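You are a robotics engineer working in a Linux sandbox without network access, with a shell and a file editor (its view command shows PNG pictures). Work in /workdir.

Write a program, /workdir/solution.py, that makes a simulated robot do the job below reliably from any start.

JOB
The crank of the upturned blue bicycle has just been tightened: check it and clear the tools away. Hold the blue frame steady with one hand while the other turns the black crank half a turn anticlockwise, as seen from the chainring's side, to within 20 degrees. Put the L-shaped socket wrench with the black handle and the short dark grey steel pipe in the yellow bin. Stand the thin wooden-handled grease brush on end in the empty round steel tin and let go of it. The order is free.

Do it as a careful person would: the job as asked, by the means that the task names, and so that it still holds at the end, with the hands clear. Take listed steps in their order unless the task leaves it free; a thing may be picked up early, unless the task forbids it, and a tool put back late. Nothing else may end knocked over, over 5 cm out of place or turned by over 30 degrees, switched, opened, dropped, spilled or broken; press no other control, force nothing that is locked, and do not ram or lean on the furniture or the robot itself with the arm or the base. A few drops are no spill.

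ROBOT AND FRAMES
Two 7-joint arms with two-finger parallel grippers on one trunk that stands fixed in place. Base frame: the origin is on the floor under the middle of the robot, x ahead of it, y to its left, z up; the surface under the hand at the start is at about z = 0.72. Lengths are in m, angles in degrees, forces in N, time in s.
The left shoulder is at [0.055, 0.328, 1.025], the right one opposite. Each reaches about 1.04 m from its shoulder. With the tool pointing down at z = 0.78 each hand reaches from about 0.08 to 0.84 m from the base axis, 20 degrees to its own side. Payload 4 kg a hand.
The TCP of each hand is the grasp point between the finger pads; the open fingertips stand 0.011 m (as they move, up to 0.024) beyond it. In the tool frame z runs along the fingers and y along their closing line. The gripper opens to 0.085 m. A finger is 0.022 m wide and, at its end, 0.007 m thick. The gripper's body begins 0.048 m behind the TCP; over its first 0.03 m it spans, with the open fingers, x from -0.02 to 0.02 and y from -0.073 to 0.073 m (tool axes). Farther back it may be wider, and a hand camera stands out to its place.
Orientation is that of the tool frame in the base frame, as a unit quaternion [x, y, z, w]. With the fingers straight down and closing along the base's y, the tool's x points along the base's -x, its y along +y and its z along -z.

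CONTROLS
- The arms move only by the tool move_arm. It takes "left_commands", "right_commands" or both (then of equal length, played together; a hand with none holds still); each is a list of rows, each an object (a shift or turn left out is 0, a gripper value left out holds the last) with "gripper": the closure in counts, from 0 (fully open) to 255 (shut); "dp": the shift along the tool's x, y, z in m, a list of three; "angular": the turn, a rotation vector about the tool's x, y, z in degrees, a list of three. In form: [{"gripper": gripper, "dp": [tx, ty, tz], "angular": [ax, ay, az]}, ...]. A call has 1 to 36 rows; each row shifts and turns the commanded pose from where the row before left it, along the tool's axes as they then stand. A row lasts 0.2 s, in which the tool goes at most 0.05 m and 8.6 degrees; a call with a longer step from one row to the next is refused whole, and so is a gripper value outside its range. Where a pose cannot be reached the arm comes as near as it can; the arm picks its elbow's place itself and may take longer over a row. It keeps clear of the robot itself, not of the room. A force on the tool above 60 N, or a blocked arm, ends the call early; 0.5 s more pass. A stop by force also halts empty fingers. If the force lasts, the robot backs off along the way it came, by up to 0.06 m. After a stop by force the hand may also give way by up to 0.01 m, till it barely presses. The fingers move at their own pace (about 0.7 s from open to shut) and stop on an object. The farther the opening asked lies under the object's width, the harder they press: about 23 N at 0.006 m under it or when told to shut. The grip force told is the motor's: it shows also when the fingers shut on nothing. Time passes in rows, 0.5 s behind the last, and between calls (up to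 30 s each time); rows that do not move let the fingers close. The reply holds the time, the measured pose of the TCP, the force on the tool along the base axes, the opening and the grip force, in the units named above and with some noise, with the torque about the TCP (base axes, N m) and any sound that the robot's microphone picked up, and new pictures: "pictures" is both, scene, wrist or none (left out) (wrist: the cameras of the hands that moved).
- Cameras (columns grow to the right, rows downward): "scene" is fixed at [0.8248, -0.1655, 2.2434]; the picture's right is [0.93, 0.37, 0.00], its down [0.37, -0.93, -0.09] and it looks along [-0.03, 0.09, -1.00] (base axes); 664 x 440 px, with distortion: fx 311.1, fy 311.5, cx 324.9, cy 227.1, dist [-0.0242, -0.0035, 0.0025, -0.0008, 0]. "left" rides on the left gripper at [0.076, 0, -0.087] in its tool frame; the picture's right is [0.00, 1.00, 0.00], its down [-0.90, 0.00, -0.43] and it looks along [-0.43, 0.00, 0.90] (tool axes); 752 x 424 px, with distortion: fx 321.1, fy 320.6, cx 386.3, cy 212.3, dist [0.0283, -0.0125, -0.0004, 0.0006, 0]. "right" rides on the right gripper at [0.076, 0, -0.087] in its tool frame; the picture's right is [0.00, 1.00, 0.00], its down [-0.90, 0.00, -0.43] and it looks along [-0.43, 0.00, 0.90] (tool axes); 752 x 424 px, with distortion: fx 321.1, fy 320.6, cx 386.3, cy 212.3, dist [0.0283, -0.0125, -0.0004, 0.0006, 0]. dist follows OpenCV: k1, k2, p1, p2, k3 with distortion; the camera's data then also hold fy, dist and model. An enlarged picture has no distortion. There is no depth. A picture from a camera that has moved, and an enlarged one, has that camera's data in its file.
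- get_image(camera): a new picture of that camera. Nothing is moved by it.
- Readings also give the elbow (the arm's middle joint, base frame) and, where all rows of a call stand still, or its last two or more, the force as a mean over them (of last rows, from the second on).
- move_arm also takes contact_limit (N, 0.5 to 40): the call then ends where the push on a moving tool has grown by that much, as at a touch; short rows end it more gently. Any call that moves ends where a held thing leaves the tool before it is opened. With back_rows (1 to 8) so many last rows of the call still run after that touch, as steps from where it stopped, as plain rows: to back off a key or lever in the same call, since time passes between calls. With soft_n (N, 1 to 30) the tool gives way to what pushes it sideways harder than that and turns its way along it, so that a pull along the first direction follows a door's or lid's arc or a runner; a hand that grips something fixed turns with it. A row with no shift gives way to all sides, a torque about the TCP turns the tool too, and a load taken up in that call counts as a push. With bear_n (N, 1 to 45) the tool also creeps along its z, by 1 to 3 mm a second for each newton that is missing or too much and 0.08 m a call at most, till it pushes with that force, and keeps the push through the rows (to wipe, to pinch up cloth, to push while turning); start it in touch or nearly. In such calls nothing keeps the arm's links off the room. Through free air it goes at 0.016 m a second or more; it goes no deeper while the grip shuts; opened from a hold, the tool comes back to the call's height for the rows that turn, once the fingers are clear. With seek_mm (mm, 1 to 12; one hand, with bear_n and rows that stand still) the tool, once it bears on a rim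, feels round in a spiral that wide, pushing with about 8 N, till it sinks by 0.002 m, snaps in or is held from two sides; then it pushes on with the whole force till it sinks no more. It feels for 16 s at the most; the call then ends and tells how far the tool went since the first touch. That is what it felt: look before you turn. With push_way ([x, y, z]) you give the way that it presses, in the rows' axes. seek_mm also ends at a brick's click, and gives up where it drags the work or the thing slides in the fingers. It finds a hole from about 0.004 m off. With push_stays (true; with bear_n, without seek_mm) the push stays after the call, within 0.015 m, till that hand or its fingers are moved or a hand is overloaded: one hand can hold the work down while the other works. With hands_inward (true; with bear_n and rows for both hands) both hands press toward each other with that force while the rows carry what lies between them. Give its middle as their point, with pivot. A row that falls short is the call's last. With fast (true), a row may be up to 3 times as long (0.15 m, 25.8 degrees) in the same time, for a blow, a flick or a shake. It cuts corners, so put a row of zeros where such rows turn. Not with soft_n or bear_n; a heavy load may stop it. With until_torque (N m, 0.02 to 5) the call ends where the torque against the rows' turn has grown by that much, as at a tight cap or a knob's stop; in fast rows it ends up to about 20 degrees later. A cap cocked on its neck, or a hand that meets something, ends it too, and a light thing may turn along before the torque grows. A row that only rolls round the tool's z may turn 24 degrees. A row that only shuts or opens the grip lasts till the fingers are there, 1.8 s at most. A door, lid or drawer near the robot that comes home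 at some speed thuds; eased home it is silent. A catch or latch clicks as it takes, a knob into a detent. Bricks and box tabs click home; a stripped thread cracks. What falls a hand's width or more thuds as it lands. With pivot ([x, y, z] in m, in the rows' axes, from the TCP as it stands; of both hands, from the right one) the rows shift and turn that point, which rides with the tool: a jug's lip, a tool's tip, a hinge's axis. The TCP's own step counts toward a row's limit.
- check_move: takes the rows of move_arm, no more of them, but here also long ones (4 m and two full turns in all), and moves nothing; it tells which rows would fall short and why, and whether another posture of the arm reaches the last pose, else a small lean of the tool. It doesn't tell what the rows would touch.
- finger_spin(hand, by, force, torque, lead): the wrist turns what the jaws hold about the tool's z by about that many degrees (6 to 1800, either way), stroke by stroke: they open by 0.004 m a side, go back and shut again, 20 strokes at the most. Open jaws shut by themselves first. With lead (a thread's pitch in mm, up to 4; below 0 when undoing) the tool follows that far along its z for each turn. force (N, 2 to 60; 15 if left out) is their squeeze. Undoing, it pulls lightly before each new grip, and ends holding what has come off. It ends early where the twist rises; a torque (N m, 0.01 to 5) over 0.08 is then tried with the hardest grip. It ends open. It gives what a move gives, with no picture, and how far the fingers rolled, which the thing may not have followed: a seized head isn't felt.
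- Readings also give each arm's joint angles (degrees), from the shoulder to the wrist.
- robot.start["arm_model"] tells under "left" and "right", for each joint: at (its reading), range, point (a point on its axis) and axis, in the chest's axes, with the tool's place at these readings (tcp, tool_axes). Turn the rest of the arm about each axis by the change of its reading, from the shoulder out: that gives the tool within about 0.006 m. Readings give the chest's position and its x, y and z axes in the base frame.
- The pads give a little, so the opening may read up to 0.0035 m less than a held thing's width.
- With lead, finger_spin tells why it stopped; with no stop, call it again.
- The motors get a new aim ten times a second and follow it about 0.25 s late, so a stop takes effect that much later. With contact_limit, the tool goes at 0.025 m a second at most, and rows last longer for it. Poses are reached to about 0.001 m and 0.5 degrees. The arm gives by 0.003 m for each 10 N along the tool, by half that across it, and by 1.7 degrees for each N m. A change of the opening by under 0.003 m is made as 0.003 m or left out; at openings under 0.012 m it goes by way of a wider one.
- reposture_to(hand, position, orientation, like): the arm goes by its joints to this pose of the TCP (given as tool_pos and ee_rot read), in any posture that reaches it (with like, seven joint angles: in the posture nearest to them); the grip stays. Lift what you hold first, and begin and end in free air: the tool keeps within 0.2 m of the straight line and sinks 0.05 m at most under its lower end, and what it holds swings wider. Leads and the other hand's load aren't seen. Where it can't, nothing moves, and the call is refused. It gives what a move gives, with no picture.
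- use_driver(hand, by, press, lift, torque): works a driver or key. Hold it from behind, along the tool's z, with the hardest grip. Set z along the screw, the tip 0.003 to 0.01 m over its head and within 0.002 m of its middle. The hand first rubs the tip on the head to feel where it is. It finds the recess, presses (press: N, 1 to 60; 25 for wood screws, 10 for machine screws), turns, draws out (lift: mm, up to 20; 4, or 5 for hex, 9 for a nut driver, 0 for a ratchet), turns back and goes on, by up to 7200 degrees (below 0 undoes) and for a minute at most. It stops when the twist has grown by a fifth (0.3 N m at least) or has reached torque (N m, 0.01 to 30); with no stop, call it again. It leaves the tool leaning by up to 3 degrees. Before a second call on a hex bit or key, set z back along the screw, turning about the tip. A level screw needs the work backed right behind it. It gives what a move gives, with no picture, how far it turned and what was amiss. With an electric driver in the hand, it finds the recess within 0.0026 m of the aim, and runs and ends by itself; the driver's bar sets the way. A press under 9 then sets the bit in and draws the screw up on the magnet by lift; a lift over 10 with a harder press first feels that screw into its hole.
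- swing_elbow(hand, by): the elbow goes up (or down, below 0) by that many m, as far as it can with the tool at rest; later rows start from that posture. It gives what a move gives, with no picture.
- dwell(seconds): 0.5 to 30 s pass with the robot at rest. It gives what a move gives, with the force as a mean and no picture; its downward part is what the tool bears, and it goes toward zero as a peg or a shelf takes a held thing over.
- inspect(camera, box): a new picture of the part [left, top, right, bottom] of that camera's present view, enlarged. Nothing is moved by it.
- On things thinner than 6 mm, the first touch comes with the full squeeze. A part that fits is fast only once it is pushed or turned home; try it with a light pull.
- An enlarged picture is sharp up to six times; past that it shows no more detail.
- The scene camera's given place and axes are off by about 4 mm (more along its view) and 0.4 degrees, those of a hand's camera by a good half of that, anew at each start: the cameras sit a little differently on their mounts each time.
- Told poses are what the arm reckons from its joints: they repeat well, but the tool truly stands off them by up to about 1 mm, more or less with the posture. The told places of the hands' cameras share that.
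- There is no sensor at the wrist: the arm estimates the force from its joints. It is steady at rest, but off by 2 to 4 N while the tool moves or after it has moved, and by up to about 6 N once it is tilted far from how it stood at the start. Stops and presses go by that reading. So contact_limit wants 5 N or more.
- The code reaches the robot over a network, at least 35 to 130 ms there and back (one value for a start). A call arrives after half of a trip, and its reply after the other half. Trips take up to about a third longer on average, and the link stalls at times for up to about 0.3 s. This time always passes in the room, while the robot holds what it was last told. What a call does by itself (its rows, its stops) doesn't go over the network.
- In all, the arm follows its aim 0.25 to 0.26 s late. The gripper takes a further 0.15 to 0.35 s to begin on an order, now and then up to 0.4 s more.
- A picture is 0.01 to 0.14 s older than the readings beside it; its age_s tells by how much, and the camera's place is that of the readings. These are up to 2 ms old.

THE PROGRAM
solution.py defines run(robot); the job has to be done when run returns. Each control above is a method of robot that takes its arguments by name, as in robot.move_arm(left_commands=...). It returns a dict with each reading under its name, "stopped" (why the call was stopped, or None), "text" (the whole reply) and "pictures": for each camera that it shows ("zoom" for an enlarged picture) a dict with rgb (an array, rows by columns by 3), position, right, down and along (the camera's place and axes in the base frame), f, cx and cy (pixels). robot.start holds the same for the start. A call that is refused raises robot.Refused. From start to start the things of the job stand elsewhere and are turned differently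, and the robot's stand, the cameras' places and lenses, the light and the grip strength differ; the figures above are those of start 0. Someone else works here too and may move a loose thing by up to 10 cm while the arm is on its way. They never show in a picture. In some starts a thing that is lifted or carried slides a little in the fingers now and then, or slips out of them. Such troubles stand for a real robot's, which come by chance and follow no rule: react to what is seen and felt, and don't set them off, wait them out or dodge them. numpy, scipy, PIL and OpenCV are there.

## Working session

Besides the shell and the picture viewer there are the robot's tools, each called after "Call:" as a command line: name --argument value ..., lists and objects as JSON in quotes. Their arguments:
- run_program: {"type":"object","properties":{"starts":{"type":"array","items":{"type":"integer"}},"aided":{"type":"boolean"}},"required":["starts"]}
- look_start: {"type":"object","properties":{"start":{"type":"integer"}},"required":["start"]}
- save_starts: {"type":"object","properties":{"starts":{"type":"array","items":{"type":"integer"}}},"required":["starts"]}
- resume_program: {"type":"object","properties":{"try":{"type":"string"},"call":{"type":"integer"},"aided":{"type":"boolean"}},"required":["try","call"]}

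Start 0 reads:
time_s: 0.0
left_tool_pos: [0.3736, 0.3355, 1.1295]
left_ee_rot: [-0.001, 1.0, 0.0, 0.0]
left_force: [0.0, 0.0, 0.0]
left_moment: [0.0, 0.0, 0.0]
left_opening: 0.0853
left_grip_force: 0.0
left_joint angles: [-106.6, -14.7, -83.3, 89.8, -14.6, 91.9, -157.0]
left_elbow: [0.0818, 0.219, 1.43]
right_tool_pos: [0.3736, -0.3347, 1.1293]
right_ee_rot: [-0.002, 1.0, 0.001, 0.0]
right_force: [0.0, 0.0, 0.0]
right_moment: [0.0, 0.0, 0.0]
right_opening: 0.0853
right_grip_force: 0.1
right_joint angles: [-109.7, -21.9, -76.4, 89.9, -21.5, 95.2, -147.6]
right_elbow: [0.1049, -0.173, 1.413]
chest position: [-0.0, 0.0001, 1.0248]
chest axes: [[1.0, 0.0, 0.0], [0.0, 1.0, 0.0], [0.0, 0.0, 1.0]]
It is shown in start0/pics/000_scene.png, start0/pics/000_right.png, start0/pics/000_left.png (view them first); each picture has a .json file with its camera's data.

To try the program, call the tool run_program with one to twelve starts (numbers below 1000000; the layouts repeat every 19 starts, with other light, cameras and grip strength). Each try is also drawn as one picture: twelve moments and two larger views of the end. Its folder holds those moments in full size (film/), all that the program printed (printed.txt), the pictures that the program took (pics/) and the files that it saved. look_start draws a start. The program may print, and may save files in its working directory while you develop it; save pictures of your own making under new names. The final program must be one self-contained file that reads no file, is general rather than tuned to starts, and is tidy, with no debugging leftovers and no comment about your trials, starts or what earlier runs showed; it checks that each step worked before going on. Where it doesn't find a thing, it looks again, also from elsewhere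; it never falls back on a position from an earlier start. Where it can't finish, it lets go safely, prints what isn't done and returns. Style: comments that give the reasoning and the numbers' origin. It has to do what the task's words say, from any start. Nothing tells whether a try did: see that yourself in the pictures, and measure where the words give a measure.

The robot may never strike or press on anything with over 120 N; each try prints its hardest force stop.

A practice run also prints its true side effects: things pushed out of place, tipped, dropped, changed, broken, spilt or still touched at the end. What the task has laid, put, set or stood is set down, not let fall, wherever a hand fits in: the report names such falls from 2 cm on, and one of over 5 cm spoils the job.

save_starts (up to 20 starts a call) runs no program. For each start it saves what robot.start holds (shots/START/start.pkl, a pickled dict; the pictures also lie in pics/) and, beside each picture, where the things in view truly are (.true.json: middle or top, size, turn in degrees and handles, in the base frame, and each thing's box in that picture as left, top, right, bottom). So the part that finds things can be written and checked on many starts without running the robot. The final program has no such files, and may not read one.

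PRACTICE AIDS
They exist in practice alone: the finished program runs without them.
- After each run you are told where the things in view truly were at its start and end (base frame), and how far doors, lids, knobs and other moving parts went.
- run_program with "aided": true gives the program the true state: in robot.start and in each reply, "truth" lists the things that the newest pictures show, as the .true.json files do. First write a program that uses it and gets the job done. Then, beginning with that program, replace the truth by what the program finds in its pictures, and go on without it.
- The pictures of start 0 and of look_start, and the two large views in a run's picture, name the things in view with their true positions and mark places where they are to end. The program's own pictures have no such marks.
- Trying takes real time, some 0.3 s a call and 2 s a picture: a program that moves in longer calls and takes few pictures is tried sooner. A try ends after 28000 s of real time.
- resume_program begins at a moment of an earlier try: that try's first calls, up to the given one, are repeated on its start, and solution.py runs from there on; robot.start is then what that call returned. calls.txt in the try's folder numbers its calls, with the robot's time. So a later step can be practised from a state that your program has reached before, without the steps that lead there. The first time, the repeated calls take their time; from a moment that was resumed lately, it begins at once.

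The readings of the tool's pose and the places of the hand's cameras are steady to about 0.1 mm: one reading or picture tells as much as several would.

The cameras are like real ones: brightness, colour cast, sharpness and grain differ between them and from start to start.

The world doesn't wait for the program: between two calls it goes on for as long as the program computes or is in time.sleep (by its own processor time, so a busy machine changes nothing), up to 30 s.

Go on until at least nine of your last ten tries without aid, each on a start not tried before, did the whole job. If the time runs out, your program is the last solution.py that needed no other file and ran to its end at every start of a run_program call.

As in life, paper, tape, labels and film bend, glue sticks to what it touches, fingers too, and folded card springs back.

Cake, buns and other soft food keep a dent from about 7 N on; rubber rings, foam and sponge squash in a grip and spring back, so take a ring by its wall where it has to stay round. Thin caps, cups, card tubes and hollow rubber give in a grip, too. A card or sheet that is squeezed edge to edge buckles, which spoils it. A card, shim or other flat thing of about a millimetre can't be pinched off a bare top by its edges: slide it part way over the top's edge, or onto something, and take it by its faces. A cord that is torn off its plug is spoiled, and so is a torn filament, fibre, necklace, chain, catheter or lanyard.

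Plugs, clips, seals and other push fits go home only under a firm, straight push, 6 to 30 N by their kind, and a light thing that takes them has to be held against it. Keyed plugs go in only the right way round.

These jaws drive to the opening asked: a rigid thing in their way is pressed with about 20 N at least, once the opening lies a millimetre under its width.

```bash
cd /workdir; ls -laR . | head -50; cat start0/pics/*.json; nproc; free -g; python3 -c "import sys,numpy,scipy,cv2,PIL;print(sys.version,numpy.__version__,scipy.__version__,cv2.__version__)"; pip list 2>/dev/null
```

```text
.:
total 16
drwxr-xr-x  4 agent agent 4096 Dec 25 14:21 .
drwxr-xr-x 22 root  root  4096 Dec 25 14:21 ..
drwxr-xr-x  2 agent agent 4096 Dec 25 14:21 pics
drwxr-xr-x  3 agent agent 4096 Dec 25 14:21 start0

./pics:
total 8
drwxr-xr-x 2 agent agent 4096 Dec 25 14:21 .
drwxr-xr-x 4 agent agent 4096 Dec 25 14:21 ..

./start0:
total 12
drwxr-xr-x 3 agent agent 4096 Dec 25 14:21 .
drwxr-xr-x 4 agent agent 4096 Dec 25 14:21 ..
drwxr-xr-x 2 agent agent 4096 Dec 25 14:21 pics

./start0/pics:
total 1352
drwxr-xr-x 2 agent agent   4096 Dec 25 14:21 .
drwxr-xr-x 3 agent agent   4096 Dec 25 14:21 ..
-rw-r--r-- 1 agent agent    271 Jan  1  1970 000_left.json
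-rw-r--r-- 1 agent agent 396658 Jan  1  1970 000_left.png
-rw-r--r-- 1 agent agent    275 Jan  1  1970 000_right.json
-rw-r--r-- 1 agent agent 441499 Jan  1  1970 000_right.png
-rw-r--r-- 1 agent agent    278 Jan  1  1970 000_scene.json
-rw-r--r-- 1 agent agent 521153 Jan  1  1970 000_scene.png
{"position": [0.2984, 0.3358, 1.2166], "right": [-0.002, 1.0, 0.0004], "down": [0.9022, 0.0017, 0.4313], "along": [0.4313, 0.0012, -0.9022], "f": 321.1, "cx": 386.3, "cy": 212.3, "fy": 320.6, "dist": [0.0283, -0.0125, -0.0004, 0.0006, 0], "model": "radial", "age_s": 0.1}{"position": [0.2983, -0.3355, 1.2167], "right": [-0.0037, 1.0, 0.0026], "down": [0.9019, 0.0023, 0.4318], "along": [0.4318, 0.0039, -0.9019], "f": 321.1, "cx": 386.3, "cy": 212.3, "fy": 320.6, "dist": [0.0283, -0.0125, -0.0004, 0.0006, 0], "model": "radial", "age_s": 0.094}{"position": [0.8248, -0.1655, 2.2434], "right": [0.9298, 0.3679, 0.0], "down": [0.3663, -0.9257, -0.0943], "along": [-0.0347, 0.0877, -0.9955], "f": 311.1, "cx": 324.9, "cy": 227.1, "fy": 311.5, "dist": [-0.0242, -0.0035, 0.0025, -0.0008, 0], "model": "radial", "age_s": 0.079}2
               total        used        free      shared  buff/cache   available
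Mem:               3           0           3           0           0           3
Swap:              0           0           0
3.13.15 (main, Aug  5 2026, 12:25:43) [GCC 15.3.0] 2.3.5 1.16.1 4.12.0
```

View /workdir/start0/pics/000_scene.png

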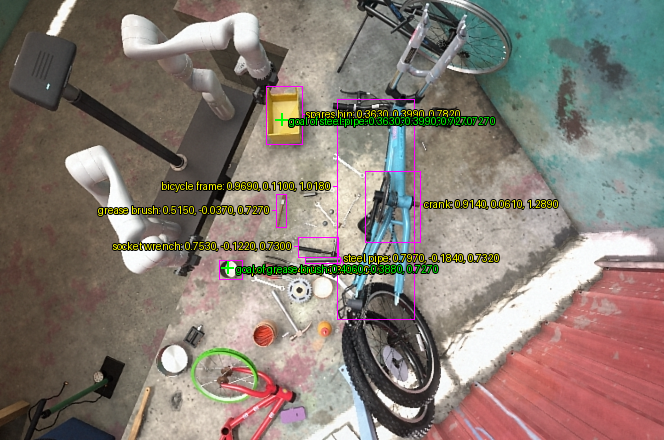

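View /workdir/start0/pics/000_left.png

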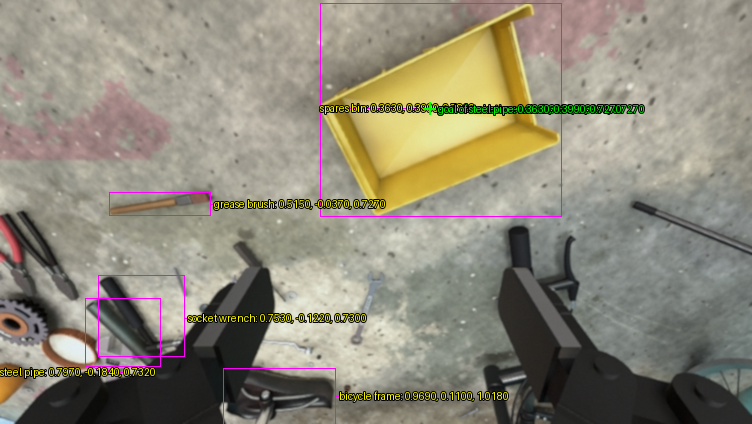

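View /workdir/start0/pics/000_right.png

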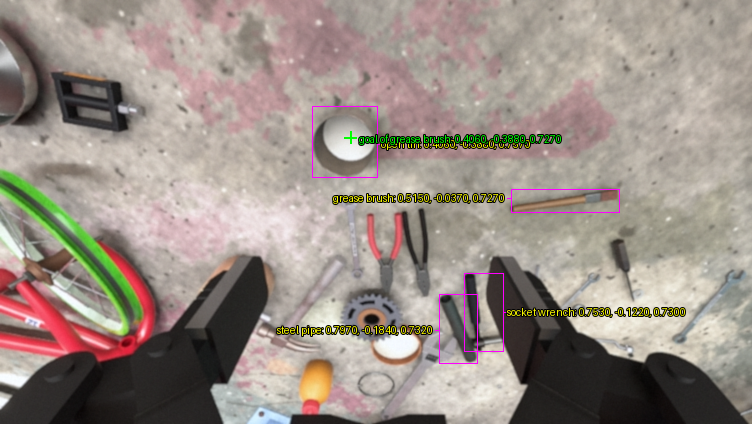

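Call:
save_starts --starts '[0,1,2,3,4,5,6,7,8,9,10,11,12,13,14,15,16,17,18]'

```text
shots/0: start.pkl, pics/000_scene.true.json, pics/000_right.true.json, pics/000_left.true.json
shots/1: start.pkl, pics/000_scene.true.json, pics/000_right.true.json, pics/000_left.true.json
shots/2: start.pkl, pics/000_scene.true.json, pics/000_right.true.json, pics/000_left.true.json
shots/3: start.pkl, pics/000_scene.true.json, pics/000_right.true.json, pics/000_left.true.json
shots/4: start.pkl, pics/000_scene.true.json, pics/000_right.true.json, pics/000_left.true.json
shots/5: start.pkl, pics/000_scene.true.json, pics/000_right.true.json, pics/000_left.true.json
shots/6: start.pkl, pics/000_scene.true.json, pics/000_right.true.json, pics/000_left.true.json
shots/7: start.pkl, pics/000_scene.true.json, pics/000_right.true.json, pics/000_left.true.json
shots/8: start.pkl, pics/000_scene.true.json, pics/000_right.true.json, pics/000_left.true.json
shots/9: start.pkl, pics/000_scene.true.json, pics/000_right.true.json, pics/000_left.true.json
shots/10: start.pkl, pics/000_scene.true.json, pics/000_right.true.json, pics/000_left.true.json
shots/11: start.pkl, pics/000_scene.true.json, pics/000_right.true.json, pics/000_left.true.json
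shots/12: start.pkl, pics/000_scene.true.json, pics/000_right.true.json, pics/000_left.true.json
shots/13: start.pkl, pics/000_scene.true.json, pics/000_right.true.json, pics/000_left.true.json
shots/14: start.pkl, pics/000_scene.true.json, pics/000_right.true.json, pics/000_left.true.json
shots/15: start.pkl, pics/000_scene.true.json, pics/000_right.true.json, pics/000_left.true.json
shots/16: start.pkl, pics/000_scene.true.json, pics/000_right.true.json, pics/000_left.true.json
shots/17: start.pkl, pics/000_scene.true.json, pics/000_right.true.json, pics/000_left.true.json
shots/18: start.pkl, pics/000_scene.true.json, pics/000_right.true.json, pics/000_left.true.json
```

```bash
cd /workdir; ls shots/0 shots/0/pics; cat shots/0/pics/000_scene.true.json; echo; python3 -c "
import pickle
d=pickle.load(open('shots/0/start.pkl','rb'))
for k,v in d.items():
    if k=='pictures':
        for c,p in v.items(): print(c,{a:(b if a!='rgb' else b.shape) for a,b in p.items()})
    else: print(k,repr(v))
"
```

```text
shots/0:
pics
start.pkl

shots/0/pics:
000_left.json
000_left.png
000_left.true.json
000_right.json
000_right.png
000_right.true.json
000_scene.json
000_scene.png
000_scene.true.json
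{"time_s": 0.0, "things": [{"name": "bicycle frame", "centre": [0.969, 0.11, 1.018], "size": [0.9, 0.258, 0.596], "yaw": -90.0, "tilt": 0, "foot_top_z": [0.72, 1.316], "box": [337, 99, 414, 319]}, {"name": "crank", "centre": [0.914, 0.061, 1.289], "handles": [[0.901, -0.022, 1.327]], "moves": "turns", "axis": [-0.98, -0.17, 0.0], "pivot": [0.96, 0.08, 1.283], "now": -0.5, "shut_open": [0.0, 360.0], "box": [365, 171, 420, 242]}, {"name": "socket wrench", "centre": [0.753, -0.122, 0.73], "size": [0.195, 0.021, 0.09], "yaw": -168.0, "tilt": 90, "foot_top_z": [0.72, 0.741], "box": [298, 237, 338, 257]}, {"name": "spares bin", "centre": [0.363, 0.399, 0.782], "size": [0.15, 0.235, 0.125], "yaw": -156.0, "tilt": 0, "foot_top_z": [0.72, 0.845], "handles": [[0.316, 0.503, 0.785]], "box": [266, 86, 302, 144]}, {"name": "steel pipe", "centre": [0.797, -0.184, 0.732], "size": [0.17, 0.025, 0.025], "yaw": -157.0, "tilt": 0, "foot_top_z": [0.72, 0.745], "box": [305, 257, 340, 263]}, {"name": "grease brush", "centre": [0.515, -0.037, 0.727], "size": [0.167, 0.017, 0.014], "yaw": 100.0, "tilt": 0, "foot_top_z": [0.719, 0.734], "box": [276, 194, 286, 227]}, {"name": "open tin", "centre": [0.406, -0.388, 0.757], "size": [0.084, 0.084, 0.075], "yaw": 108.0, "tilt": 0, "foot_top_z": [0.72, 0.795], "box": [219, 260, 242, 279]}]}
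stopped None
text 'time_s: 0.0\nleft_tool_pos: [0.3736, 0.3355, 1.1295]\nleft_ee_rot: [-0.001, 1.0, 0.0, 0.0]\nleft_force: [0.0, 0.0, 0.0]\nleft_moment: [0.0, 0.0, 0.0]\nleft_opening: 0.0853\nleft_grip_force: 0.0\nleft_joint angles: [-106.6, -14.7, -83.3, 89.8, -14.6, 91.9, -157.0]\nleft_elbow: [0.0818, 0.219, 1.43]\nright_tool_pos: [0.3736, -0.3347, 1.1293]\nright_ee_rot: [-0.002, 1.0, 0.001, 0.0]\nright_force: [0.0, 0.0, 0.0]\nright_moment: [0.0, 0.0, 0.0]\nright_opening: 0.0853\nright_grip_force: 0.1\nright_joint angles: [-109.7, -21.9, -76.4, 89.9, -21.5, 95.2, -147.6]\nright_elbow: [0.1049, -0.173, 1.413]\nchest position: [-0.0, 0.0001, 1.0248]\nchest axes: [[1.0, 0.0, 0.0], [0.0, 1.0, 0.0], [0.0, 0.0, 1.0]]'
time_s 0.0
left_tool_pos [0.3736, 0.3355, 1.1295]
left_ee_rot [-0.001, 1.0, 0.0, 0.0]
left_force [0.0, 0.0, 0.0]
left_moment [0.0, 0.0, 0.0]
left_opening 0.0853
left_grip_force 0.0
left_joint angles [-106.6, -14.7, -83.3, 89.8, -14.6, 91.9, -157.0]
left_elbow [0.0818, 0.219, 1.43]
right_tool_pos [0.3736, -0.3347, 1.1293]
right_ee_rot [-0.002, 1.0, 0.001, 0.0]
right_force [0.0, 0.0, 0.0]
right_moment [0.0, 0.0, 0.0]
right_opening 0.0853
right_grip_force 0.1
right_joint angles [-109.7, -21.9, -76.4, 89.9, -21.5, 95.2, -147.6]
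right_elbow [0.1049, -0.173, 1.413]
chest position [-0.0, 0.0001, 1.0248]
chest axes [[1.0, 0.0, 0.0], [0.0, 1.0, 0.0], [0.0, 0.0, 1.0]]
scene {'position': array([ 0.8248, -0.1655,  2.2434]), 'right': array([0.9298, 0.3679, 0.    ]), 'down': array([ 0.3663, -0.9257, -0.0943]), 'along': array([-0.0347,  0.0877, -0.9955]), 'f': 311.1, 'cx': 324.9, 'cy': 227.1, 'fy': 311.5, 'dist': array([-0.0242, -0.0035,  0.0025, -0.0008,  0.    ]), 'model': 'radial', 'age_s': 0.079, 'rgb': (440, 664, 3)}
right {'position': array([ 0.2983, -0.3355,  1.2167]), 'right': array([-0.0037,  1.    ,  0.0026]), 'down': array([0.9019, 0.0023, 0.4318]), 'along': array([ 0.4318,  0.0039, -0.9019]), 'f': 321.1, 'cx': 386.3, 'cy': 212.3, 'fy': 320.6, 'dist': array([ 0.0283, -0.0125, -0.0004,  0.0006,  0.    ]), 'model': 'radial', 'age_s': 0.094, 'rgb': (424, 752, 3)}
left {'position': array([0.2984, 0.3358, 1.2166]), 'right': array([-2.e-03,  1.e+00,  4.e-04]), 'down': array([0.9022, 0.0017, 0.4313]), 'along': array([ 0.4313,  0.0012, -0.9022]), 'f': 321.1, 'cx': 386.3, 'cy': 212.3, 'fy': 320.6, 'dist': array([ 0.0283, -0.0125, -0.0004,  0.0006,  0.    ]), 'model': 'radial', 'age_s': 0.1, 'rgb': (424, 752, 3)}
arm_model {'left': {'at': [-106.63, -14.69, -83.33, 89.79, -14.6, 91.88, -157.03], 'range': [[-175.0, 175.0], [-126.0, 126.0], [-175.0, 175.0], [2.0, 145.0], [-175.0, 175.0], [-117.0, 117.0], [-175.0, 175.0]], 'point': [[0.06, 0.33, -0.1284], [0.0549, 0.3285, 0.0], [0.064, 0.2755, 0.2035], [0.0817, 0.2188, 0.4054], [0.2759, 0.2946, 0.4107], [0.3734, 0.3358, 0.4142], [0.3735, 0.3357, 0.2467]], 'axis': [[0.0, 0.0, -1.0], [-0.9582, -0.2861, 0.0], [0.0725, -0.2429, 0.9673], [-0.3862, 0.8874, 0.2518], [0.9198, 0.3909, 0.0331], [-0.3911, 0.9203, -0.0001], [0.0003, 0.0, -1.0]], 'slides': [False, False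, False, False, False, False, False], 'tcp': [0.3736, 0.3357, 0.1047], 'tool_axes': [[-1.0, -0.0009, -0.0003], [-0.0009, 1.0, 0.0], [0.0003, 0.0, -1.0]]}, 'right': {'at': [-109.66, -21.9, -76.36, 89.87, -21.47, 95.2, -147.55], 'range': [[-175.0, 175.0], [-126.0, 126.0], [-175.0, 175.0], [2.0, 145.0], [-175.0, 175.0], [-117.0, 117.0], [-175.0, 175.0]], 'point': [[0.06, -0.33, -0.1284], [0.0549, -0.3282, 0.0], [0.0753, -0.2522, 0.1952], [0.1051, -0.1734, 0.3881], [0.2839, -0.2794, 0.4046], [0.3732, -0.3356, 0.4141], [0.3734, -0.3351, 0.2467]], 'axis': [[0.0, 0.0, 1.0], [0.9417, -0.3364, 0.0], [-0.1255, -0.3512, -0.9278], [0.5254, 0.7698, -0.3624], [-0.8418, 0.5322, -0.0901], [0.5342, 0.8454, 0.0022], [-0.0008, -0.0022, 1.0]], 'slides': [False, False, False, False, False, False, False], 'tcp': [0.3735, -0.3348, 0.1046], 'tool_axes': [[-1.0, -0.0028, -0.0008], [-0.0028, 1.0, 0.0022], [0.0008, 0.0022, -1.0]]}}
```

```bash
cd /workdir; cat > tab.py <<'E'
import json,pickle,sys
import numpy as np
names=['bicycle frame','crank','socket wrench','steel pipe','spares bin','grease brush','open tin']
for n in names:
    print(n)
    for s in range(19):
        t={}
        for c in ('left','right','scene'):
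            for x in json.load(open(f'shots/{s}/pics/000_{c}.true.json'))['things']: t[x['name']]=x
        x=t.get(n)
        if x: print('  ',s,{k:v for k,v in x.items() if k not in('name','box','moves','shut_open')})
        else: print('  ',s,None)
        if n=='open tin':
            o=set(t)-set(names)
            if o: print(o)
for s in range(19):
    d=pickle.load(open(f'shots/{s}/start.pkl','rb'))
    p=d['pictures']['scene']
    print(s,d['left_tool_pos'],d['right_tool_pos'],d['chest position'],p['position'],p['along'],p['f'],p['rgb'].shape,d['pictures']['left']['f'],d['pictures']['left']['rgb'].shape)
E
python3 tab.py
```

```text
bicycle frame
   0 {'centre': [0.969, 0.11, 1.018], 'size': [0.9, 0.258, 0.596], 'yaw': -90.0, 'tilt': 0, 'foot_top_z': [0.72, 1.316]}
   1 {'centre': [0.969, 0.11, 1.018], 'size': [0.9, 0.258, 0.596], 'yaw': -90.0, 'tilt': 0, 'foot_top_z': [0.72, 1.316]}
   2 {'centre': [0.969, 0.06, 1.018], 'size': [0.9, 0.258, 0.596], 'yaw': -90.0, 'tilt': 0, 'foot_top_z': [0.72, 1.316]}
   3 {'centre': [0.969, 0.06, 1.018], 'size': [0.9, 0.258, 0.596], 'yaw': -90.0, 'tilt': 0, 'foot_top_z': [0.72, 1.316]}
   4 {'centre': [0.969, 0.11, 1.018], 'size': [0.9, 0.258, 0.596], 'yaw': -90.0, 'tilt': 0, 'foot_top_z': [0.72, 1.316]}
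   5 {'centre': [0.969, 0.11, 1.018], 'size': [0.9, 0.258, 0.596], 'yaw': -90.0, 'tilt': 0, 'foot_top_z': [0.72, 1.316]}
   6 {'centre': [0.969, 0.06, 1.018], 'size': [0.9, 0.258, 0.596], 'yaw': -90.0, 'tilt': 0, 'foot_top_z': [0.72, 1.316]}
   7 {'centre': [0.969, 0.11, 1.018], 'size': [0.9, 0.258, 0.596], 'yaw': -90.0, 'tilt': 0, 'foot_top_z': [0.72, 1.316]}
   8 {'centre': [1.019, 0.06, 1.018], 'size': [0.9, 0.258, 0.596], 'yaw': -90.0, 'tilt': 0, 'foot_top_z': [0.72, 1.316]}
   9 {'centre': [0.969, 0.11, 1.018], 'size': [0.9, 0.258, 0.596], 'yaw': -90.0, 'tilt': 0, 'foot_top_z': [0.72, 1.316]}
   10 {'centre': [0.969, 0.06, 1.018], 'size': [0.9, 0.258, 0.596], 'yaw': -90.0, 'tilt': 0, 'foot_top_z': [0.72, 1.316]}
   11 {'centre': [0.969, 0.11, 1.018], 'size': [0.9, 0.258, 0.596], 'yaw': -90.0, 'tilt': 0, 'foot_top_z': [0.72, 1.316]}
   12 {'centre': [1.019, 0.06, 1.018], 'size': [0.9, 0.258, 0.596], 'yaw': -90.0, 'tilt': 0, 'foot_top_z': [0.72, 1.316]}
   13 {'centre': [0.969, 0.11, 1.018], 'size': [0.9, 0.258, 0.596], 'yaw': -90.0, 'tilt': 0, 'foot_top_z': [0.72, 1.316]}
   14 {'centre': [0.969, 0.11, 1.018], 'size': [0.9, 0.258, 0.596], 'yaw': -90.0, 'tilt': 0, 'foot_top_z': [0.72, 1.316]}
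   15 {'centre': [0.969, 0.11, 1.018], 'size': [0.9, 0.258, 0.596], 'yaw': -90.0, 'tilt': 0, 'foot_top_z': [0.72, 1.316]}
   16 {'centre': [0.969, 0.06, 1.018], 'size': [0.9, 0.258, 0.596], 'yaw': -90.0, 'tilt': 0, 'foot_top_z': [0.72, 1.316]}
   17 {'centre': [0.969, 0.11, 1.018], 'size': [0.9, 0.258, 0.596], 'yaw': -90.0, 'tilt': 0, 'foot_top_z': [0.72, 1.316]}
   18 {'centre': [0.969, 0.11, 1.018], 'size': [0.9, 0.258, 0.596], 'yaw': -90.0, 'tilt': 0, 'foot_top_z': [0.72, 1.316]}
crank
   0 {'centre': [0.914, 0.061, 1.289], 'handles': [[0.901, -0.022, 1.327]], 'axis': [-0.98, -0.17, 0.0], 'pivot': [0.96, 0.08, 1.283], 'now': -0.5}
   1 {'centre': [0.914, 0.061, 1.289], 'handles': [[0.901, -0.022, 1.327]], 'axis': [-0.98, -0.17, 0.0], 'pivot': [0.96, 0.08, 1.283], 'now': -0.5}
   2 {'centre': [0.914, 0.011, 1.289], 'handles': [[0.901, -0.072, 1.327]], 'axis': [-0.98, -0.17, 0.0], 'pivot': [0.96, 0.03, 1.283], 'now': -0.5}
   3 {'centre': [0.914, 0.011, 1.289], 'handles': [[0.901, -0.072, 1.327]], 'axis': [-0.98, -0.17, 0.0], 'pivot': [0.96, 0.03, 1.283], 'now': -0.5}
   4 {'centre': [0.914, 0.061, 1.289], 'handles': [[0.901, -0.022, 1.327]], 'axis': [-0.98, -0.17, 0.0], 'pivot': [0.96, 0.08, 1.283], 'now': -0.5}
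   5 {'centre': [0.914, 0.061, 1.289], 'handles': [[0.901, -0.022, 1.327]], 'axis': [-0.98, -0.17, 0.0], 'pivot': [0.96, 0.08, 1.283], 'now': -0.5}
   6 {'centre': [0.914, 0.011, 1.289], 'handles': [[0.901, -0.072, 1.327]], 'axis': [-0.98, -0.17, 0.0], 'pivot': [0.96, 0.03, 1.283], 'now': -0.5}
   7 {'centre': [0.914, 0.061, 1.289], 'handles': [[0.901, -0.022, 1.327]], 'axis': [-0.98, -0.17, 0.0], 'pivot': [0.96, 0.08, 1.283], 'now': -0.5}
   8 {'centre': [0.964, 0.011, 1.289], 'handles': [[0.951, -0.072, 1.327]], 'axis': [-0.98, -0.17, 0.0], 'pivot': [1.01, 0.03, 1.283], 'now': -0.5}
   9 {'centre': [0.914, 0.061, 1.289], 'handles': [[0.901, -0.022, 1.327]], 'axis': [-0.98, -0.17, 0.0], 'pivot': [0.96, 0.08, 1.283], 'now': -0.5}
   10 {'centre': [0.914, 0.011, 1.289], 'handles': [[0.901, -0.072, 1.327]], 'axis': [-0.98, -0.17, 0.0], 'pivot': [0.96, 0.03, 1.283], 'now': -0.5}
   11 {'centre': [0.914, 0.061, 1.289], 'handles': [[0.901, -0.022, 1.327]], 'axis': [-0.98, -0.17, 0.0], 'pivot': [0.96, 0.08, 1.283], 'now': -0.5}
   12 {'centre': [0.964, 0.011, 1.289], 'handles': [[0.951, -0.072, 1.327]], 'axis': [-0.98, -0.17, 0.0], 'pivot': [1.01, 0.03, 1.283], 'now': -0.5}
   13 {'centre': [0.914, 0.061, 1.289], 'handles': [[0.901, -0.022, 1.327]], 'axis': [-0.98, -0.17, 0.0], 'pivot': [0.96, 0.08, 1.283], 'now': -0.5}
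   14 {'centre': [0.914, 0.061, 1.289], 'handles': [[0.901, -0.022, 1.327]], 'axis': [-0.98, -0.17, 0.0], 'pivot': [0.96, 0.08, 1.283], 'now': -0.5}
   15 {'centre': [0.914, 0.061, 1.289], 'handles': [[0.901, -0.022, 1.327]], 'axis': [-0.98, -0.17, 0.0], 'pivot': [0.96, 0.08, 1.283], 'now': -0.5}
   16 {'centre': [0.914, 0.011, 1.289], 'handles': [[0.901, -0.072, 1.327]], 'axis': [-0.98, -0.17, 0.0], 'pivot': [0.96, 0.03, 1.283], 'now': -0.5}
   17 {'centre': [0.914, 0.061, 1.289], 'handles': [[0.901, -0.022, 1.327]], 'axis': [-0.98, -0.17, 0.0], 'pivot': [0.96, 0.08, 1.283], 'now': -0.5}
   18 {'centre': [0.914, 0.061, 1.289], 'handles': [[0.901, -0.022, 1.327]], 'axis': [-0.98, -0.17, 0.0], 'pivot': [0.96, 0.08, 1.283], 'now': -0.5}
socket wrench
   0 {'centre': [0.753, -0.122, 0.73], 'size': [0.195, 0.021, 0.09], 'yaw': -168.0, 'tilt': 90, 'foot_top_z': [0.72, 0.741]}
   1 {'centre': [0.753, -0.122, 0.73], 'size': [0.195, 0.021, 0.09], 'yaw': -168.0, 'tilt': 90, 'foot_top_z': [0.72, 0.741]}
   2 {'centre': [0.753, -0.172, 0.73], 'size': [0.195, 0.021, 0.09], 'yaw': -168.0, 'tilt': 90, 'foot_top_z': [0.72, 0.741]}
   3 {'centre': [0.753, -0.172, 0.73], 'size': [0.195, 0.021, 0.09], 'yaw': -168.0, 'tilt': 90, 'foot_top_z': [0.72, 0.741]}
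   4 {'centre': [0.753, -0.122, 0.73], 'size': [0.195, 0.021, 0.09], 'yaw': -168.0, 'tilt': 90, 'foot_top_z': [0.72, 0.741]}
   5 {'centre': [0.753, -0.122, 0.73], 'size': [0.195, 0.021, 0.09], 'yaw': -168.0, 'tilt': 90, 'foot_top_z': [0.72, 0.741]}
   6 {'centre': [0.753, -0.172, 0.73], 'size': [0.195, 0.021, 0.09], 'yaw': -168.0, 'tilt': 90, 'foot_top_z': [0.72, 0.741]}
   7 {'centre': [0.753, -0.122, 0.73], 'size': [0.195, 0.021, 0.09], 'yaw': -168.0, 'tilt': 90, 'foot_top_z': [0.72, 0.741]}
   8 {'centre': [0.803, -0.172, 0.73], 'size': [0.195, 0.021, 0.09], 'yaw': -168.0, 'tilt': 90, 'foot_top_z': [0.72, 0.741]}
   9 {'centre': [0.753, -0.122, 0.73], 'size': [0.195, 0.021, 0.09], 'yaw': -168.0, 'tilt': 90, 'foot_top_z': [0.72, 0.741]}
   10 {'centre': [0.753, -0.172, 0.73], 'size': [0.195, 0.021, 0.09], 'yaw': -168.0, 'tilt': 90, 'foot_top_z': [0.72, 0.741]}
   11 {'centre': [0.753, -0.122, 0.73], 'size': [0.195, 0.021, 0.09], 'yaw': -168.0, 'tilt': 90, 'foot_top_z': [0.72, 0.741]}
   12 {'centre': [0.803, -0.172, 0.73], 'size': [0.195, 0.021, 0.09], 'yaw': -168.0, 'tilt': 90, 'foot_top_z': [0.72, 0.741]}
   13 {'centre': [0.753, -0.122, 0.73], 'size': [0.195, 0.021, 0.09], 'yaw': -168.0, 'tilt': 90, 'foot_top_z': [0.72, 0.741]}
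   14 {'centre': [0.753, -0.122, 0.73], 'size': [0.195, 0.021, 0.09], 'yaw': -168.0, 'tilt': 90, 'foot_top_z': [0.72, 0.741]}
   15 {'centre': [0.753, -0.122, 0.73], 'size': [0.195, 0.021, 0.09], 'yaw': -168.0, 'tilt': 90, 'foot_top_z': [0.72, 0.741]}
   16 {'centre': [0.753, -0.172, 0.73], 'size': [0.195, 0.021, 0.09], 'yaw': -168.0, 'tilt': 90, 'foot_top_z': [0.72, 0.741]}
   17 {'centre': [0.753, -0.122, 0.73], 'size': [0.195, 0.021, 0.09], 'yaw': -168.0, 'tilt': 90, 'foot_top_z': [0.72, 0.741]}
   18 {'centre': [0.753, -0.122, 0.73], 'size': [0.195, 0.021, 0.09], 'yaw': -168.0, 'tilt': 90, 'foot_top_z': [0.72, 0.741]}
steel pipe
   0 {'centre': [0.797, -0.184, 0.732], 'size': [0.17, 0.025, 0.025], 'yaw': -157.0, 'tilt': 0, 'foot_top_z': [0.72, 0.745]}
   1 {'centre': [0.797, -0.184, 0.732], 'size': [0.17, 0.025, 0.025], 'yaw': -157.0, 'tilt': 0, 'foot_top_z': [0.72, 0.745]}
   2 {'centre': [0.797, -0.234, 0.732], 'size': [0.17, 0.025, 0.025], 'yaw': -157.0, 'tilt': 0, 'foot_top_z': [0.72, 0.745]}
   3 {'centre': [0.797, -0.234, 0.732], 'size': [0.17, 0.025, 0.025], 'yaw': -157.0, 'tilt': 0, 'foot_top_z': [0.72, 0.745]}
   4 {'centre': [0.797, -0.184, 0.732], 'size': [0.17, 0.025, 0.025], 'yaw': -157.0, 'tilt': 0, 'foot_top_z': [0.72, 0.745]}
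   5 {'centre': [0.797, -0.184, 0.732], 'size': [0.17, 0.025, 0.025], 'yaw': -157.0, 'tilt': 0, 'foot_top_z': [0.72, 0.745]}
   6 {'centre': [0.797, -0.234, 0.732], 'size': [0.17, 0.025, 0.025], 'yaw': -157.0, 'tilt': 0, 'foot_top_z': [0.72, 0.745]}
   7 {'centre': [0.797, -0.184, 0.732], 'size': [0.17, 0.025, 0.025], 'yaw': -157.0, 'tilt': 0, 'foot_top_z': [0.72, 0.745]}
   8 {'centre': [0.847, -0.234, 0.732], 'size': [0.17, 0.025, 0.025], 'yaw': -157.0, 'tilt': 0, 'foot_top_z': [0.72, 0.745]}
   9 {'centre': [0.797, -0.184, 0.732], 'size': [0.17, 0.025, 0.025], 'yaw': -157.0, 'tilt': 0, 'foot_top_z': [0.72, 0.745]}
   10 {'centre': [0.797, -0.234, 0.732], 'size': [0.17, 0.025, 0.025], 'yaw': -157.0, 'tilt': 0, 'foot_top_z': [0.72, 0.745]}
   11 {'centre': [0.797, -0.184, 0.732], 'size': [0.17, 0.025, 0.025], 'yaw': -157.0, 'tilt': 0, 'foot_top_z': [0.72, 0.745]}
   12 {'centre': [0.847, -0.234, 0.732], 'size': [0.17, 0.025, 0.025], 'yaw': -157.0, 'tilt': 0, 'foot_top_z': [0.72, 0.745]}
   13 {'centre': [0.797, -0.184, 0.732], 'size': [0.17, 0.025, 0.025], 'yaw': -157.0, 'tilt': 0, 'foot_top_z': [0.72, 0.745]}
   14 {'centre': [0.797, -0.184, 0.732], 'size': [0.17, 0.025, 0.025], 'yaw': -157.0, 'tilt': 0, 'foot_top_z': [0.72, 0.745]}
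   15 {'centre': [0.797, -0.184, 0.732], 'size': [0.17, 0.025, 0.025], 'yaw': -157.0, 'tilt': 0, 'foot_top_z': [0.72, 0.745]}
   16 {'centre': [0.797, -0.234, 0.732], 'size': [0.17, 0.025, 0.025], 'yaw': -157.0, 'tilt': 0, 'foot_top_z': [0.72, 0.745]}
   17 {'centre': [0.797, -0.184, 0.732], 'size': [0.17, 0.025, 0.025], 'yaw': -157.0, 'tilt': 0, 'foot_top_z': [0.72, 0.745]}
   18 {'centre': [0.797, -0.184, 0.732], 'size': [0.17, 0.025, 0.025], 'yaw': -157.0, 'tilt': 0, 'foot_top_z': [0.72, 0.745]}
spares bin
   0 {'centre': [0.363, 0.399, 0.782], 'size': [0.15, 0.235, 0.125], 'yaw': -156.0, 'tilt': 0, 'foot_top_z': [0.72, 0.845], 'handles': [[0.316, 0.503, 0.785]]}
   1 {'centre': [0.447, 0.428, 0.782], 'size': [0.15, 0.235, 0.125], 'yaw': 165.0, 'tilt': 0, 'foot_top_z': [0.72, 0.845], 'handles': [[0.477, 0.538, 0.785]]}
   2 {'centre': [0.375, 0.339, 0.782], 'size': [0.15, 0.235, 0.125], 'yaw': 88.0, 'tilt': 0, 'foot_top_z': [0.72, 0.845], 'handles': [[0.489, 0.335, 0.785]]}
   3 {'centre': [0.332, 0.256, 0.782], 'size': [0.15, 0.235, 0.125], 'yaw': 101.0, 'tilt': 0, 'foot_top_z': [0.72, 0.845], 'handles': [[0.445, 0.277, 0.785]]}
   4 {'centre': [0.375, 0.346, 0.782], 'size': [0.15, 0.235, 0.125], 'yaw': -30.0, 'tilt': 0, 'foot_top_z': [0.72, 0.845], 'handles': [[0.317, 0.247, 0.785]]}
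   5 {'centre': [0.35, 0.373, 0.782], 'size': [0.15, 0.235, 0.125], 'yaw': 115.0, 'tilt': 0, 'foot_top_z': [0.72, 0.845], 'handles': [[0.454, 0.421, 0.785]]}
   6 {'centre': [0.315, 0.044, 0.782], 'size': [0.15, 0.235, 0.125], 'yaw': 91.0, 'tilt': 0, 'foot_top_z': [0.72, 0.845], 'handles': [[0.429, 0.047, 0.785]]}
   7 {'centre': [0.414, 0.309, 0.782], 'size': [0.15, 0.235, 0.125], 'yaw': 148.0, 'tilt': 0, 'foot_top_z': [0.72, 0.845], 'handles': [[0.475, 0.406, 0.785]]}
   8 {'centre': [0.536, 0.377, 0.782], 'size': [0.15, 0.235, 0.125], 'yaw': -82.0, 'tilt': 0, 'foot_top_z': [0.72, 0.845], 'handles': [[0.423, 0.362, 0.785]]}
   9 {'centre': [0.478, 0.372, 0.782], 'size': [0.15, 0.235, 0.125], 'yaw': -45.0, 'tilt': 0, 'foot_top_z': [0.72, 0.845], 'handles': [[0.397, 0.291, 0.785]]}
   10 {'centre': [0.338, 0.383, 0.782], 'size': [0.15, 0.235, 0.125], 'yaw': 115.0, 'tilt': 0, 'foot_top_z': [0.72, 0.845], 'handles': [[0.442, 0.432, 0.785]]}
   11 {'centre': [0.303, 0.158, 0.782], 'size': [0.15, 0.235, 0.125], 'yaw': -165.0, 'tilt': 0, 'foot_top_z': [0.72, 0.845], 'handles': [[0.274, 0.269, 0.785]]}
   12 {'centre': [0.445, 0.162, 0.782], 'size': [0.15, 0.235, 0.125], 'yaw': -66.0, 'tilt': 0, 'foot_top_z': [0.72, 0.845], 'handles': [[0.341, 0.115, 0.785]]}
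   13 {'centre': [0.349, 0.0, 0.782], 'size': [0.15, 0.235, 0.125], 'yaw': 89.0, 'tilt': 0, 'foot_top_z': [0.72, 0.845], 'handles': [[0.463, -0.002, 0.785]]}
   14 {'centre': [0.438, 0.163, 0.782], 'size': [0.15, 0.235, 0.125], 'yaw': -20.0, 'tilt': 0, 'foot_top_z': [0.72, 0.845], 'handles': [[0.399, 0.055, 0.785]]}
   15 {'centre': [0.413, 0.33, 0.782], 'size': [0.15, 0.235, 0.125], 'yaw': -86.0, 'tilt': 0, 'foot_top_z': [0.72, 0.845], 'handles': [[0.299, 0.323, 0.785]]}
   16 {'centre': [0.335, 0.217, 0.782], 'size': [0.15, 0.235, 0.125], 'yaw': -56.0, 'tilt': 0, 'foot_top_z': [0.72, 0.845], 'handles': [[0.24, 0.153, 0.785]]}
   17 {'centre': [0.372, 0.31, 0.782], 'size': [0.15, 0.235, 0.125], 'yaw': -115.0, 'tilt': 0, 'foot_top_z': [0.72, 0.845], 'handles': [[0.269, 0.359, 0.785]]}
   18 {'centre': [0.311, 0.254, 0.782], 'size': [0.15, 0.235, 0.125], 'yaw': 19.0, 'tilt': 0, 'foot_top_z': [0.72, 0.845], 'handles': [[0.349, 0.146, 0.785]]}
grease brush
   0 {'centre': [0.515, -0.037, 0.727], 'size': [0.167, 0.017, 0.014], 'yaw': 100.0, 'tilt': 0, 'foot_top_z': [0.719, 0.734]}
   1 {'centre': [0.496, -0.09, 0.727], 'size': [0.167, 0.017, 0.014], 'yaw': -147.0, 'tilt': 0, 'foot_top_z': [0.719, 0.734]}
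   2 {'centre': [0.34, -0.021, 0.727], 'size': [0.167, 0.017, 0.014], 'yaw': 85.0, 'tilt': 0, 'foot_top_z': [0.719, 0.734]}
   3 {'centre': [0.389, 0.02, 0.727], 'size': [0.167, 0.017, 0.014], 'yaw': -177.0, 'tilt': 0, 'foot_top_z': [0.719, 0.734]}
   4 {'centre': [0.459, 0.013, 0.727], 'size': [0.167, 0.017, 0.014], 'yaw': -123.0, 'tilt': 0, 'foot_top_z': [0.719, 0.734]}
   5 {'centre': [0.338, -0.078, 0.727], 'size': [0.167, 0.017, 0.014], 'yaw': 23.0, 'tilt': 0, 'foot_top_z': [0.719, 0.734]}
   6 {'centre': [0.286, -0.38, 0.727], 'size': [0.167, 0.017, 0.014], 'yaw': 44.0, 'tilt': 0, 'foot_top_z': [0.719, 0.734]}
   7 {'centre': [0.394, -0.092, 0.727], 'size': [0.167, 0.017, 0.014], 'yaw': 172.0, 'tilt': 0, 'foot_top_z': [0.719, 0.734]}
   8 {'centre': [0.382, -0.243, 0.727], 'size': [0.167, 0.017, 0.014], 'yaw': -83.0, 'tilt': 0, 'foot_top_z': [0.719, 0.734]}
   9 {'centre': [0.477, -0.194, 0.727], 'size': [0.167, 0.017, 0.014], 'yaw': 13.0, 'tilt': 0, 'foot_top_z': [0.719, 0.734]}
   10 {'centre': [0.335, -0.219, 0.727], 'size': [0.167, 0.017, 0.014], 'yaw': 1.0, 'tilt': 0, 'foot_top_z': [0.719, 0.734]}
   11 {'centre': [0.517, 0.053, 0.727], 'size': [0.167, 0.017, 0.014], 'yaw': 66.0, 'tilt': 0, 'foot_top_z': [0.719, 0.734]}
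   12 {'centre': [0.388, -0.062, 0.727], 'size': [0.167, 0.017, 0.014], 'yaw': -63.0, 'tilt': 0, 'foot_top_z': [0.719, 0.734]}
   13 {'centre': [0.373, -0.25, 0.727], 'size': [0.167, 0.017, 0.014], 'yaw': 115.0, 'tilt': 0, 'foot_top_z': [0.719, 0.734]}
   14 {'centre': [0.379, -0.251, 0.727], 'size': [0.167, 0.017, 0.014], 'yaw': 116.0, 'tilt': 0, 'foot_top_z': [0.719, 0.734]}
   15 {'centre': [0.473, -0.053, 0.727], 'size': [0.167, 0.017, 0.014], 'yaw': -89.0, 'tilt': 0, 'foot_top_z': [0.719, 0.734]}
   16 {'centre': [0.321, -0.144, 0.727], 'size': [0.167, 0.017, 0.014], 'yaw': -24.0, 'tilt': 0, 'foot_top_z': [0.719, 0.734]}
   17 {'centre': [0.369, -0.13, 0.727], 'size': [0.167, 0.017, 0.014], 'yaw': -177.0, 'tilt': 0, 'foot_top_z': [0.719, 0.734]}
   18 {'centre': [0.37, 0.027, 0.727], 'size': [0.167, 0.017, 0.014], 'yaw': 120.0, 'tilt': 0, 'foot_top_z': [0.719, 0.734]}
open tin
   0 {'centre': [0.406, -0.388, 0.757], 'size': [0.084, 0.084, 0.075], 'yaw': 108.0, 'tilt': 0, 'foot_top_z': [0.72, 0.795]}
   1 {'centre': [0.304, -0.306, 0.757], 'size': [0.084, 0.084, 0.075], 'yaw': -25.0, 'tilt': 0, 'foot_top_z': [0.72, 0.795]}
   2 {'centre': [0.561, -0.169, 0.757], 'size': [0.084, 0.084, 0.075], 'yaw': -4.0, 'tilt': 0, 'foot_top_z': [0.72, 0.795]}
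   3 {'centre': [0.426, -0.352, 0.757], 'size': [0.084, 0.084, 0.075], 'yaw': -159.0, 'tilt': 0, 'foot_top_z': [0.72, 0.795]}
   4 {'centre': [0.419, -0.215, 0.757], 'size': [0.084, 0.084, 0.075], 'yaw': 64.0, 'tilt': 0, 'foot_top_z': [0.72, 0.795]}
   5 {'centre': [0.431, -0.343, 0.757], 'size': [0.084, 0.084, 0.075], 'yaw': -88.0, 'tilt': 0, 'foot_top_z': [0.72, 0.795]}
   6 {'centre': [0.575, -0.12, 0.757], 'size': [0.084, 0.084, 0.075], 'yaw': -60.0, 'tilt': 0, 'foot_top_z': [0.72, 0.795]}
   7 {'centre': [0.28, -0.187, 0.757], 'size': [0.084, 0.084, 0.075], 'yaw': 70.0, 'tilt': 0, 'foot_top_z': [0.72, 0.795]}
   8 {'centre': [0.454, -0.032, 0.757], 'size': [0.084, 0.084, 0.075], 'yaw': 175.0, 'tilt': 0, 'foot_top_z': [0.72, 0.795]}
   9 {'centre': [0.436, -0.419, 0.757], 'size': [0.084, 0.084, 0.075], 'yaw': -118.0, 'tilt': 0, 'foot_top_z': [0.72, 0.795]}
   10 {'centre': [0.435, -0.422, 0.757], 'size': [0.084, 0.084, 0.075], 'yaw': 25.0, 'tilt': 0, 'foot_top_z': [0.72, 0.795]}
   11 {'centre': [0.332, -0.202, 0.757], 'size': [0.084, 0.084, 0.075], 'yaw': 78.0, 'tilt': 0, 'foot_top_z': [0.72, 0.795]}
   12 {'centre': [0.587, -0.082, 0.757], 'size': [0.084, 0.084, 0.075], 'yaw': -7.0, 'tilt': 0, 'foot_top_z': [0.72, 0.795]}
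   13 {'centre': [0.557, -0.034, 0.757], 'size': [0.084, 0.084, 0.075], 'yaw': -20.0, 'tilt': 0, 'foot_top_z': [0.72, 0.795]}
   14 {'centre': [0.471, -0.067, 0.757], 'size': [0.084, 0.084, 0.075], 'yaw': 34.0, 'tilt': 0, 'foot_top_z': [0.72, 0.795]}
   15 {'centre': [0.376, -0.363, 0.757], 'size': [0.084, 0.084, 0.075], 'yaw': 178.0, 'tilt': 0, 'foot_top_z': [0.72, 0.795]}
   16 {'centre': [0.357, -0.257, 0.757], 'size': [0.084, 0.084, 0.075], 'yaw': 38.0, 'tilt': 0, 'foot_top_z': [0.72, 0.795]}
   17 {'centre': [0.559, -0.114, 0.757], 'size': [0.084, 0.084, 0.075], 'yaw': 12.0, 'tilt': 0, 'foot_top_z': [0.72, 0.795]}
   18 {'centre': [0.525, -0.145, 0.757], 'size': [0.084, 0.084, 0.075], 'yaw': 103.0, 'tilt': 0, 'foot_top_z': [0.72, 0.795]}
0 [0.3736, 0.3355, 1.1295] [0.3736, -0.3347, 1.1293] [-0.0, 0.0001, 1.0248] [ 0.8248 -0.1655  2.2434] [-0.0347  0.0877 -0.9955] 311.1 (440, 664, 3) 321.1 (424, 752, 3)
1 [0.3736, 0.3352, 1.1293] [0.3735, -0.3352, 1.1295] [0.0, -0.0, 1.0247] [ 0.3233 -0.1068  2.2552] [ 0.3094  0.0342 -0.9503] 432.6 (440, 664, 3) 321.1 (424, 752, 3)
2 [0.3745, 0.3351, 1.1296] [0.3739, -0.3356, 1.129] [0.0, 0.0002, 1.0248] [0.4486 0.0515 2.2183] [ 0.2314 -0.0919 -0.9685] 362.1 (440, 664, 3) 321.1 (424, 752, 3)
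3 [0.3732, 0.3352, 1.1289] [0.3738, -0.3352, 1.1295] [0.0001, -0.0, 1.0249] [0.6207 0.1694 2.2518] [ 0.0137 -0.2078 -0.9781] 465.6 (440, 664, 3) 321.1 (424, 752, 3)
4 [0.3737, 0.3354, 1.1294] [0.3733, -0.3352, 1.1293] [-0.0001, -0.0, 1.0246] [ 0.5037 -0.2382  2.2042] [ 0.2402  0.2264 -0.944 ] 416.4 (440, 664, 3) 321.1 (424, 752, 3)
5 [0.3735, 0.3356, 1.1295] [0.3736, -0.3356, 1.1292] [0.0, 0.0, 1.0247] [ 0.7756 -0.0598  2.2457] [-0.1409 -0.0179 -0.9899] 376.5 (440, 664, 3) 321.1 (424, 752, 3)
6 [0.373, 0.3349, 1.1292] [0.3738, -0.3355, 1.1296] [0.0001, -0.0, 1.0247] [0.612  0.3216 2.2908] [ 0.0544 -0.37   -0.9275] 578.9 (440, 664, 3) 321.1 (424, 752, 3)
7 [0.3736, 0.3347, 1.1294] [0.3737, -0.3354, 1.1292] [-0.0001, 0.0002, 1.0249] [ 0.2886 -0.1554  2.2535] [ 0.3163  0.1005 -0.9433] 428.8 (440, 664, 3) 321.1 (424, 752, 3)
8 [0.3734, 0.3357, 1.1293] [0.3744, -0.336, 1.1297] [0.0, -0.0, 1.0247] [8.1250e-01 1.8000e-03 2.2632e+00] [ 0.0319  0.014  -0.9994] 326.6 (440, 664, 3) 321.1 (424, 752, 3)
9 [0.3731, 0.3354, 1.1294] [0.3739, -0.3353, 1.1291] [0.0, 0.0, 1.0246] [0.6107 0.236  2.2444] [-0.0106 -0.2105 -0.9775] 420.8 (440, 664, 3) 321.1 (424, 752, 3)
10 [0.3739, 0.335, 1.1297] [0.3739, -0.3353, 1.1294] [0.0, 0.0001, 1.0247] [ 0.7653 -0.0507  2.3148] [-0.0563 -0.0767 -0.9955] 296.3 (440, 664, 3) 321.1 (424, 752, 3)
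11 [0.3733, 0.3354, 1.1295] [0.3732, -0.3356, 1.1293] [-0.0, -0.0, 1.0249] [0.7327 0.0727 2.2894] [-0.1158  0.0303 -0.9928] 294.1 (440, 664, 3) 321.1 (424, 752, 3)
12 [0.3731, 0.3361, 1.1293] [0.3739, -0.3353, 1.1292] [-0.0, -0.0001, 1.0247] [ 0.8344 -0.0037  2.2345] [-0.0366 -0.0832 -0.9959] 282.1 (440, 664, 3) 321.1 (424, 752, 3)
13 [0.3735, 0.3353, 1.1297] [0.3738, -0.3352, 1.1293] [-0.0001, -0.0001, 1.0247] [0.5727 0.266  2.2393] [ 0.1253 -0.3315 -0.9351] 520.5 (440, 664, 3) 321.1 (424, 752, 3)
14 [0.373, 0.3361, 1.1292] [0.373, -0.3349, 1.1289] [-0.0, 0.0, 1.0249] [0.7379 0.1302 2.2487] [ 0.045  -0.1021 -0.9938] 349.8 (440, 664, 3) 321.1 (424, 752, 3)
15 [0.3734, 0.3354, 1.1294] [0.3741, -0.3351, 1.1294] [0.0002, -0.0002, 1.0249] [ 0.7146 -0.0126  2.2532] [ 0.0944  0.0508 -0.9942] 335.0 (440, 664, 3) 321.1 (424, 752, 3)
16 [0.3735, 0.3356, 1.1293] [0.3737, -0.3354, 1.1293] [-0.0001, -0.0001, 1.0246] [ 0.5987 -0.1037  2.2775] [ 0.0731  0.0499 -0.9961] 388.6 (440, 664, 3) 321.1 (424, 752, 3)
17 [0.3739, 0.3355, 1.1296] [0.3734, -0.3353, 1.1295] [0.0, -0.0, 1.025] [ 0.6333 -0.302   2.1676] [ 0.1786  0.3335 -0.9257] 413.6 (440, 664, 3) 321.1 (424, 752, 3)
18 [0.3733, 0.335, 1.1299] [0.3738, -0.3354, 1.1296] [-0.0002, 0.0001, 1.0246] [0.7417 0.0803 2.2526] [ 0.0506 -0.0669 -0.9965] 352.3 (440, 664, 3) 321.1 (424, 752, 3)
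```

```bash
cd /workdir; mkdir -p v; python3 -c "
from PIL import Image
import pickle
for k,ss in enumerate([range(0,6),range(6,12),range(12,19)]):
    ss=list(ss)
    W=Image.new('RGB',(664*3,440*((len(ss)+2)//3)))
    for i,s in enumerate(ss):
        d=pickle.load(open(f'shots/{s}/start.pkl','rb'))
        W.paste(Image.fromarray(d['pictures']['scene']['rgb']),(664*(i%3),440*(i//3)))
    W.save(f'v/scenes{k}.png')
"
```

```text
(no output)
```

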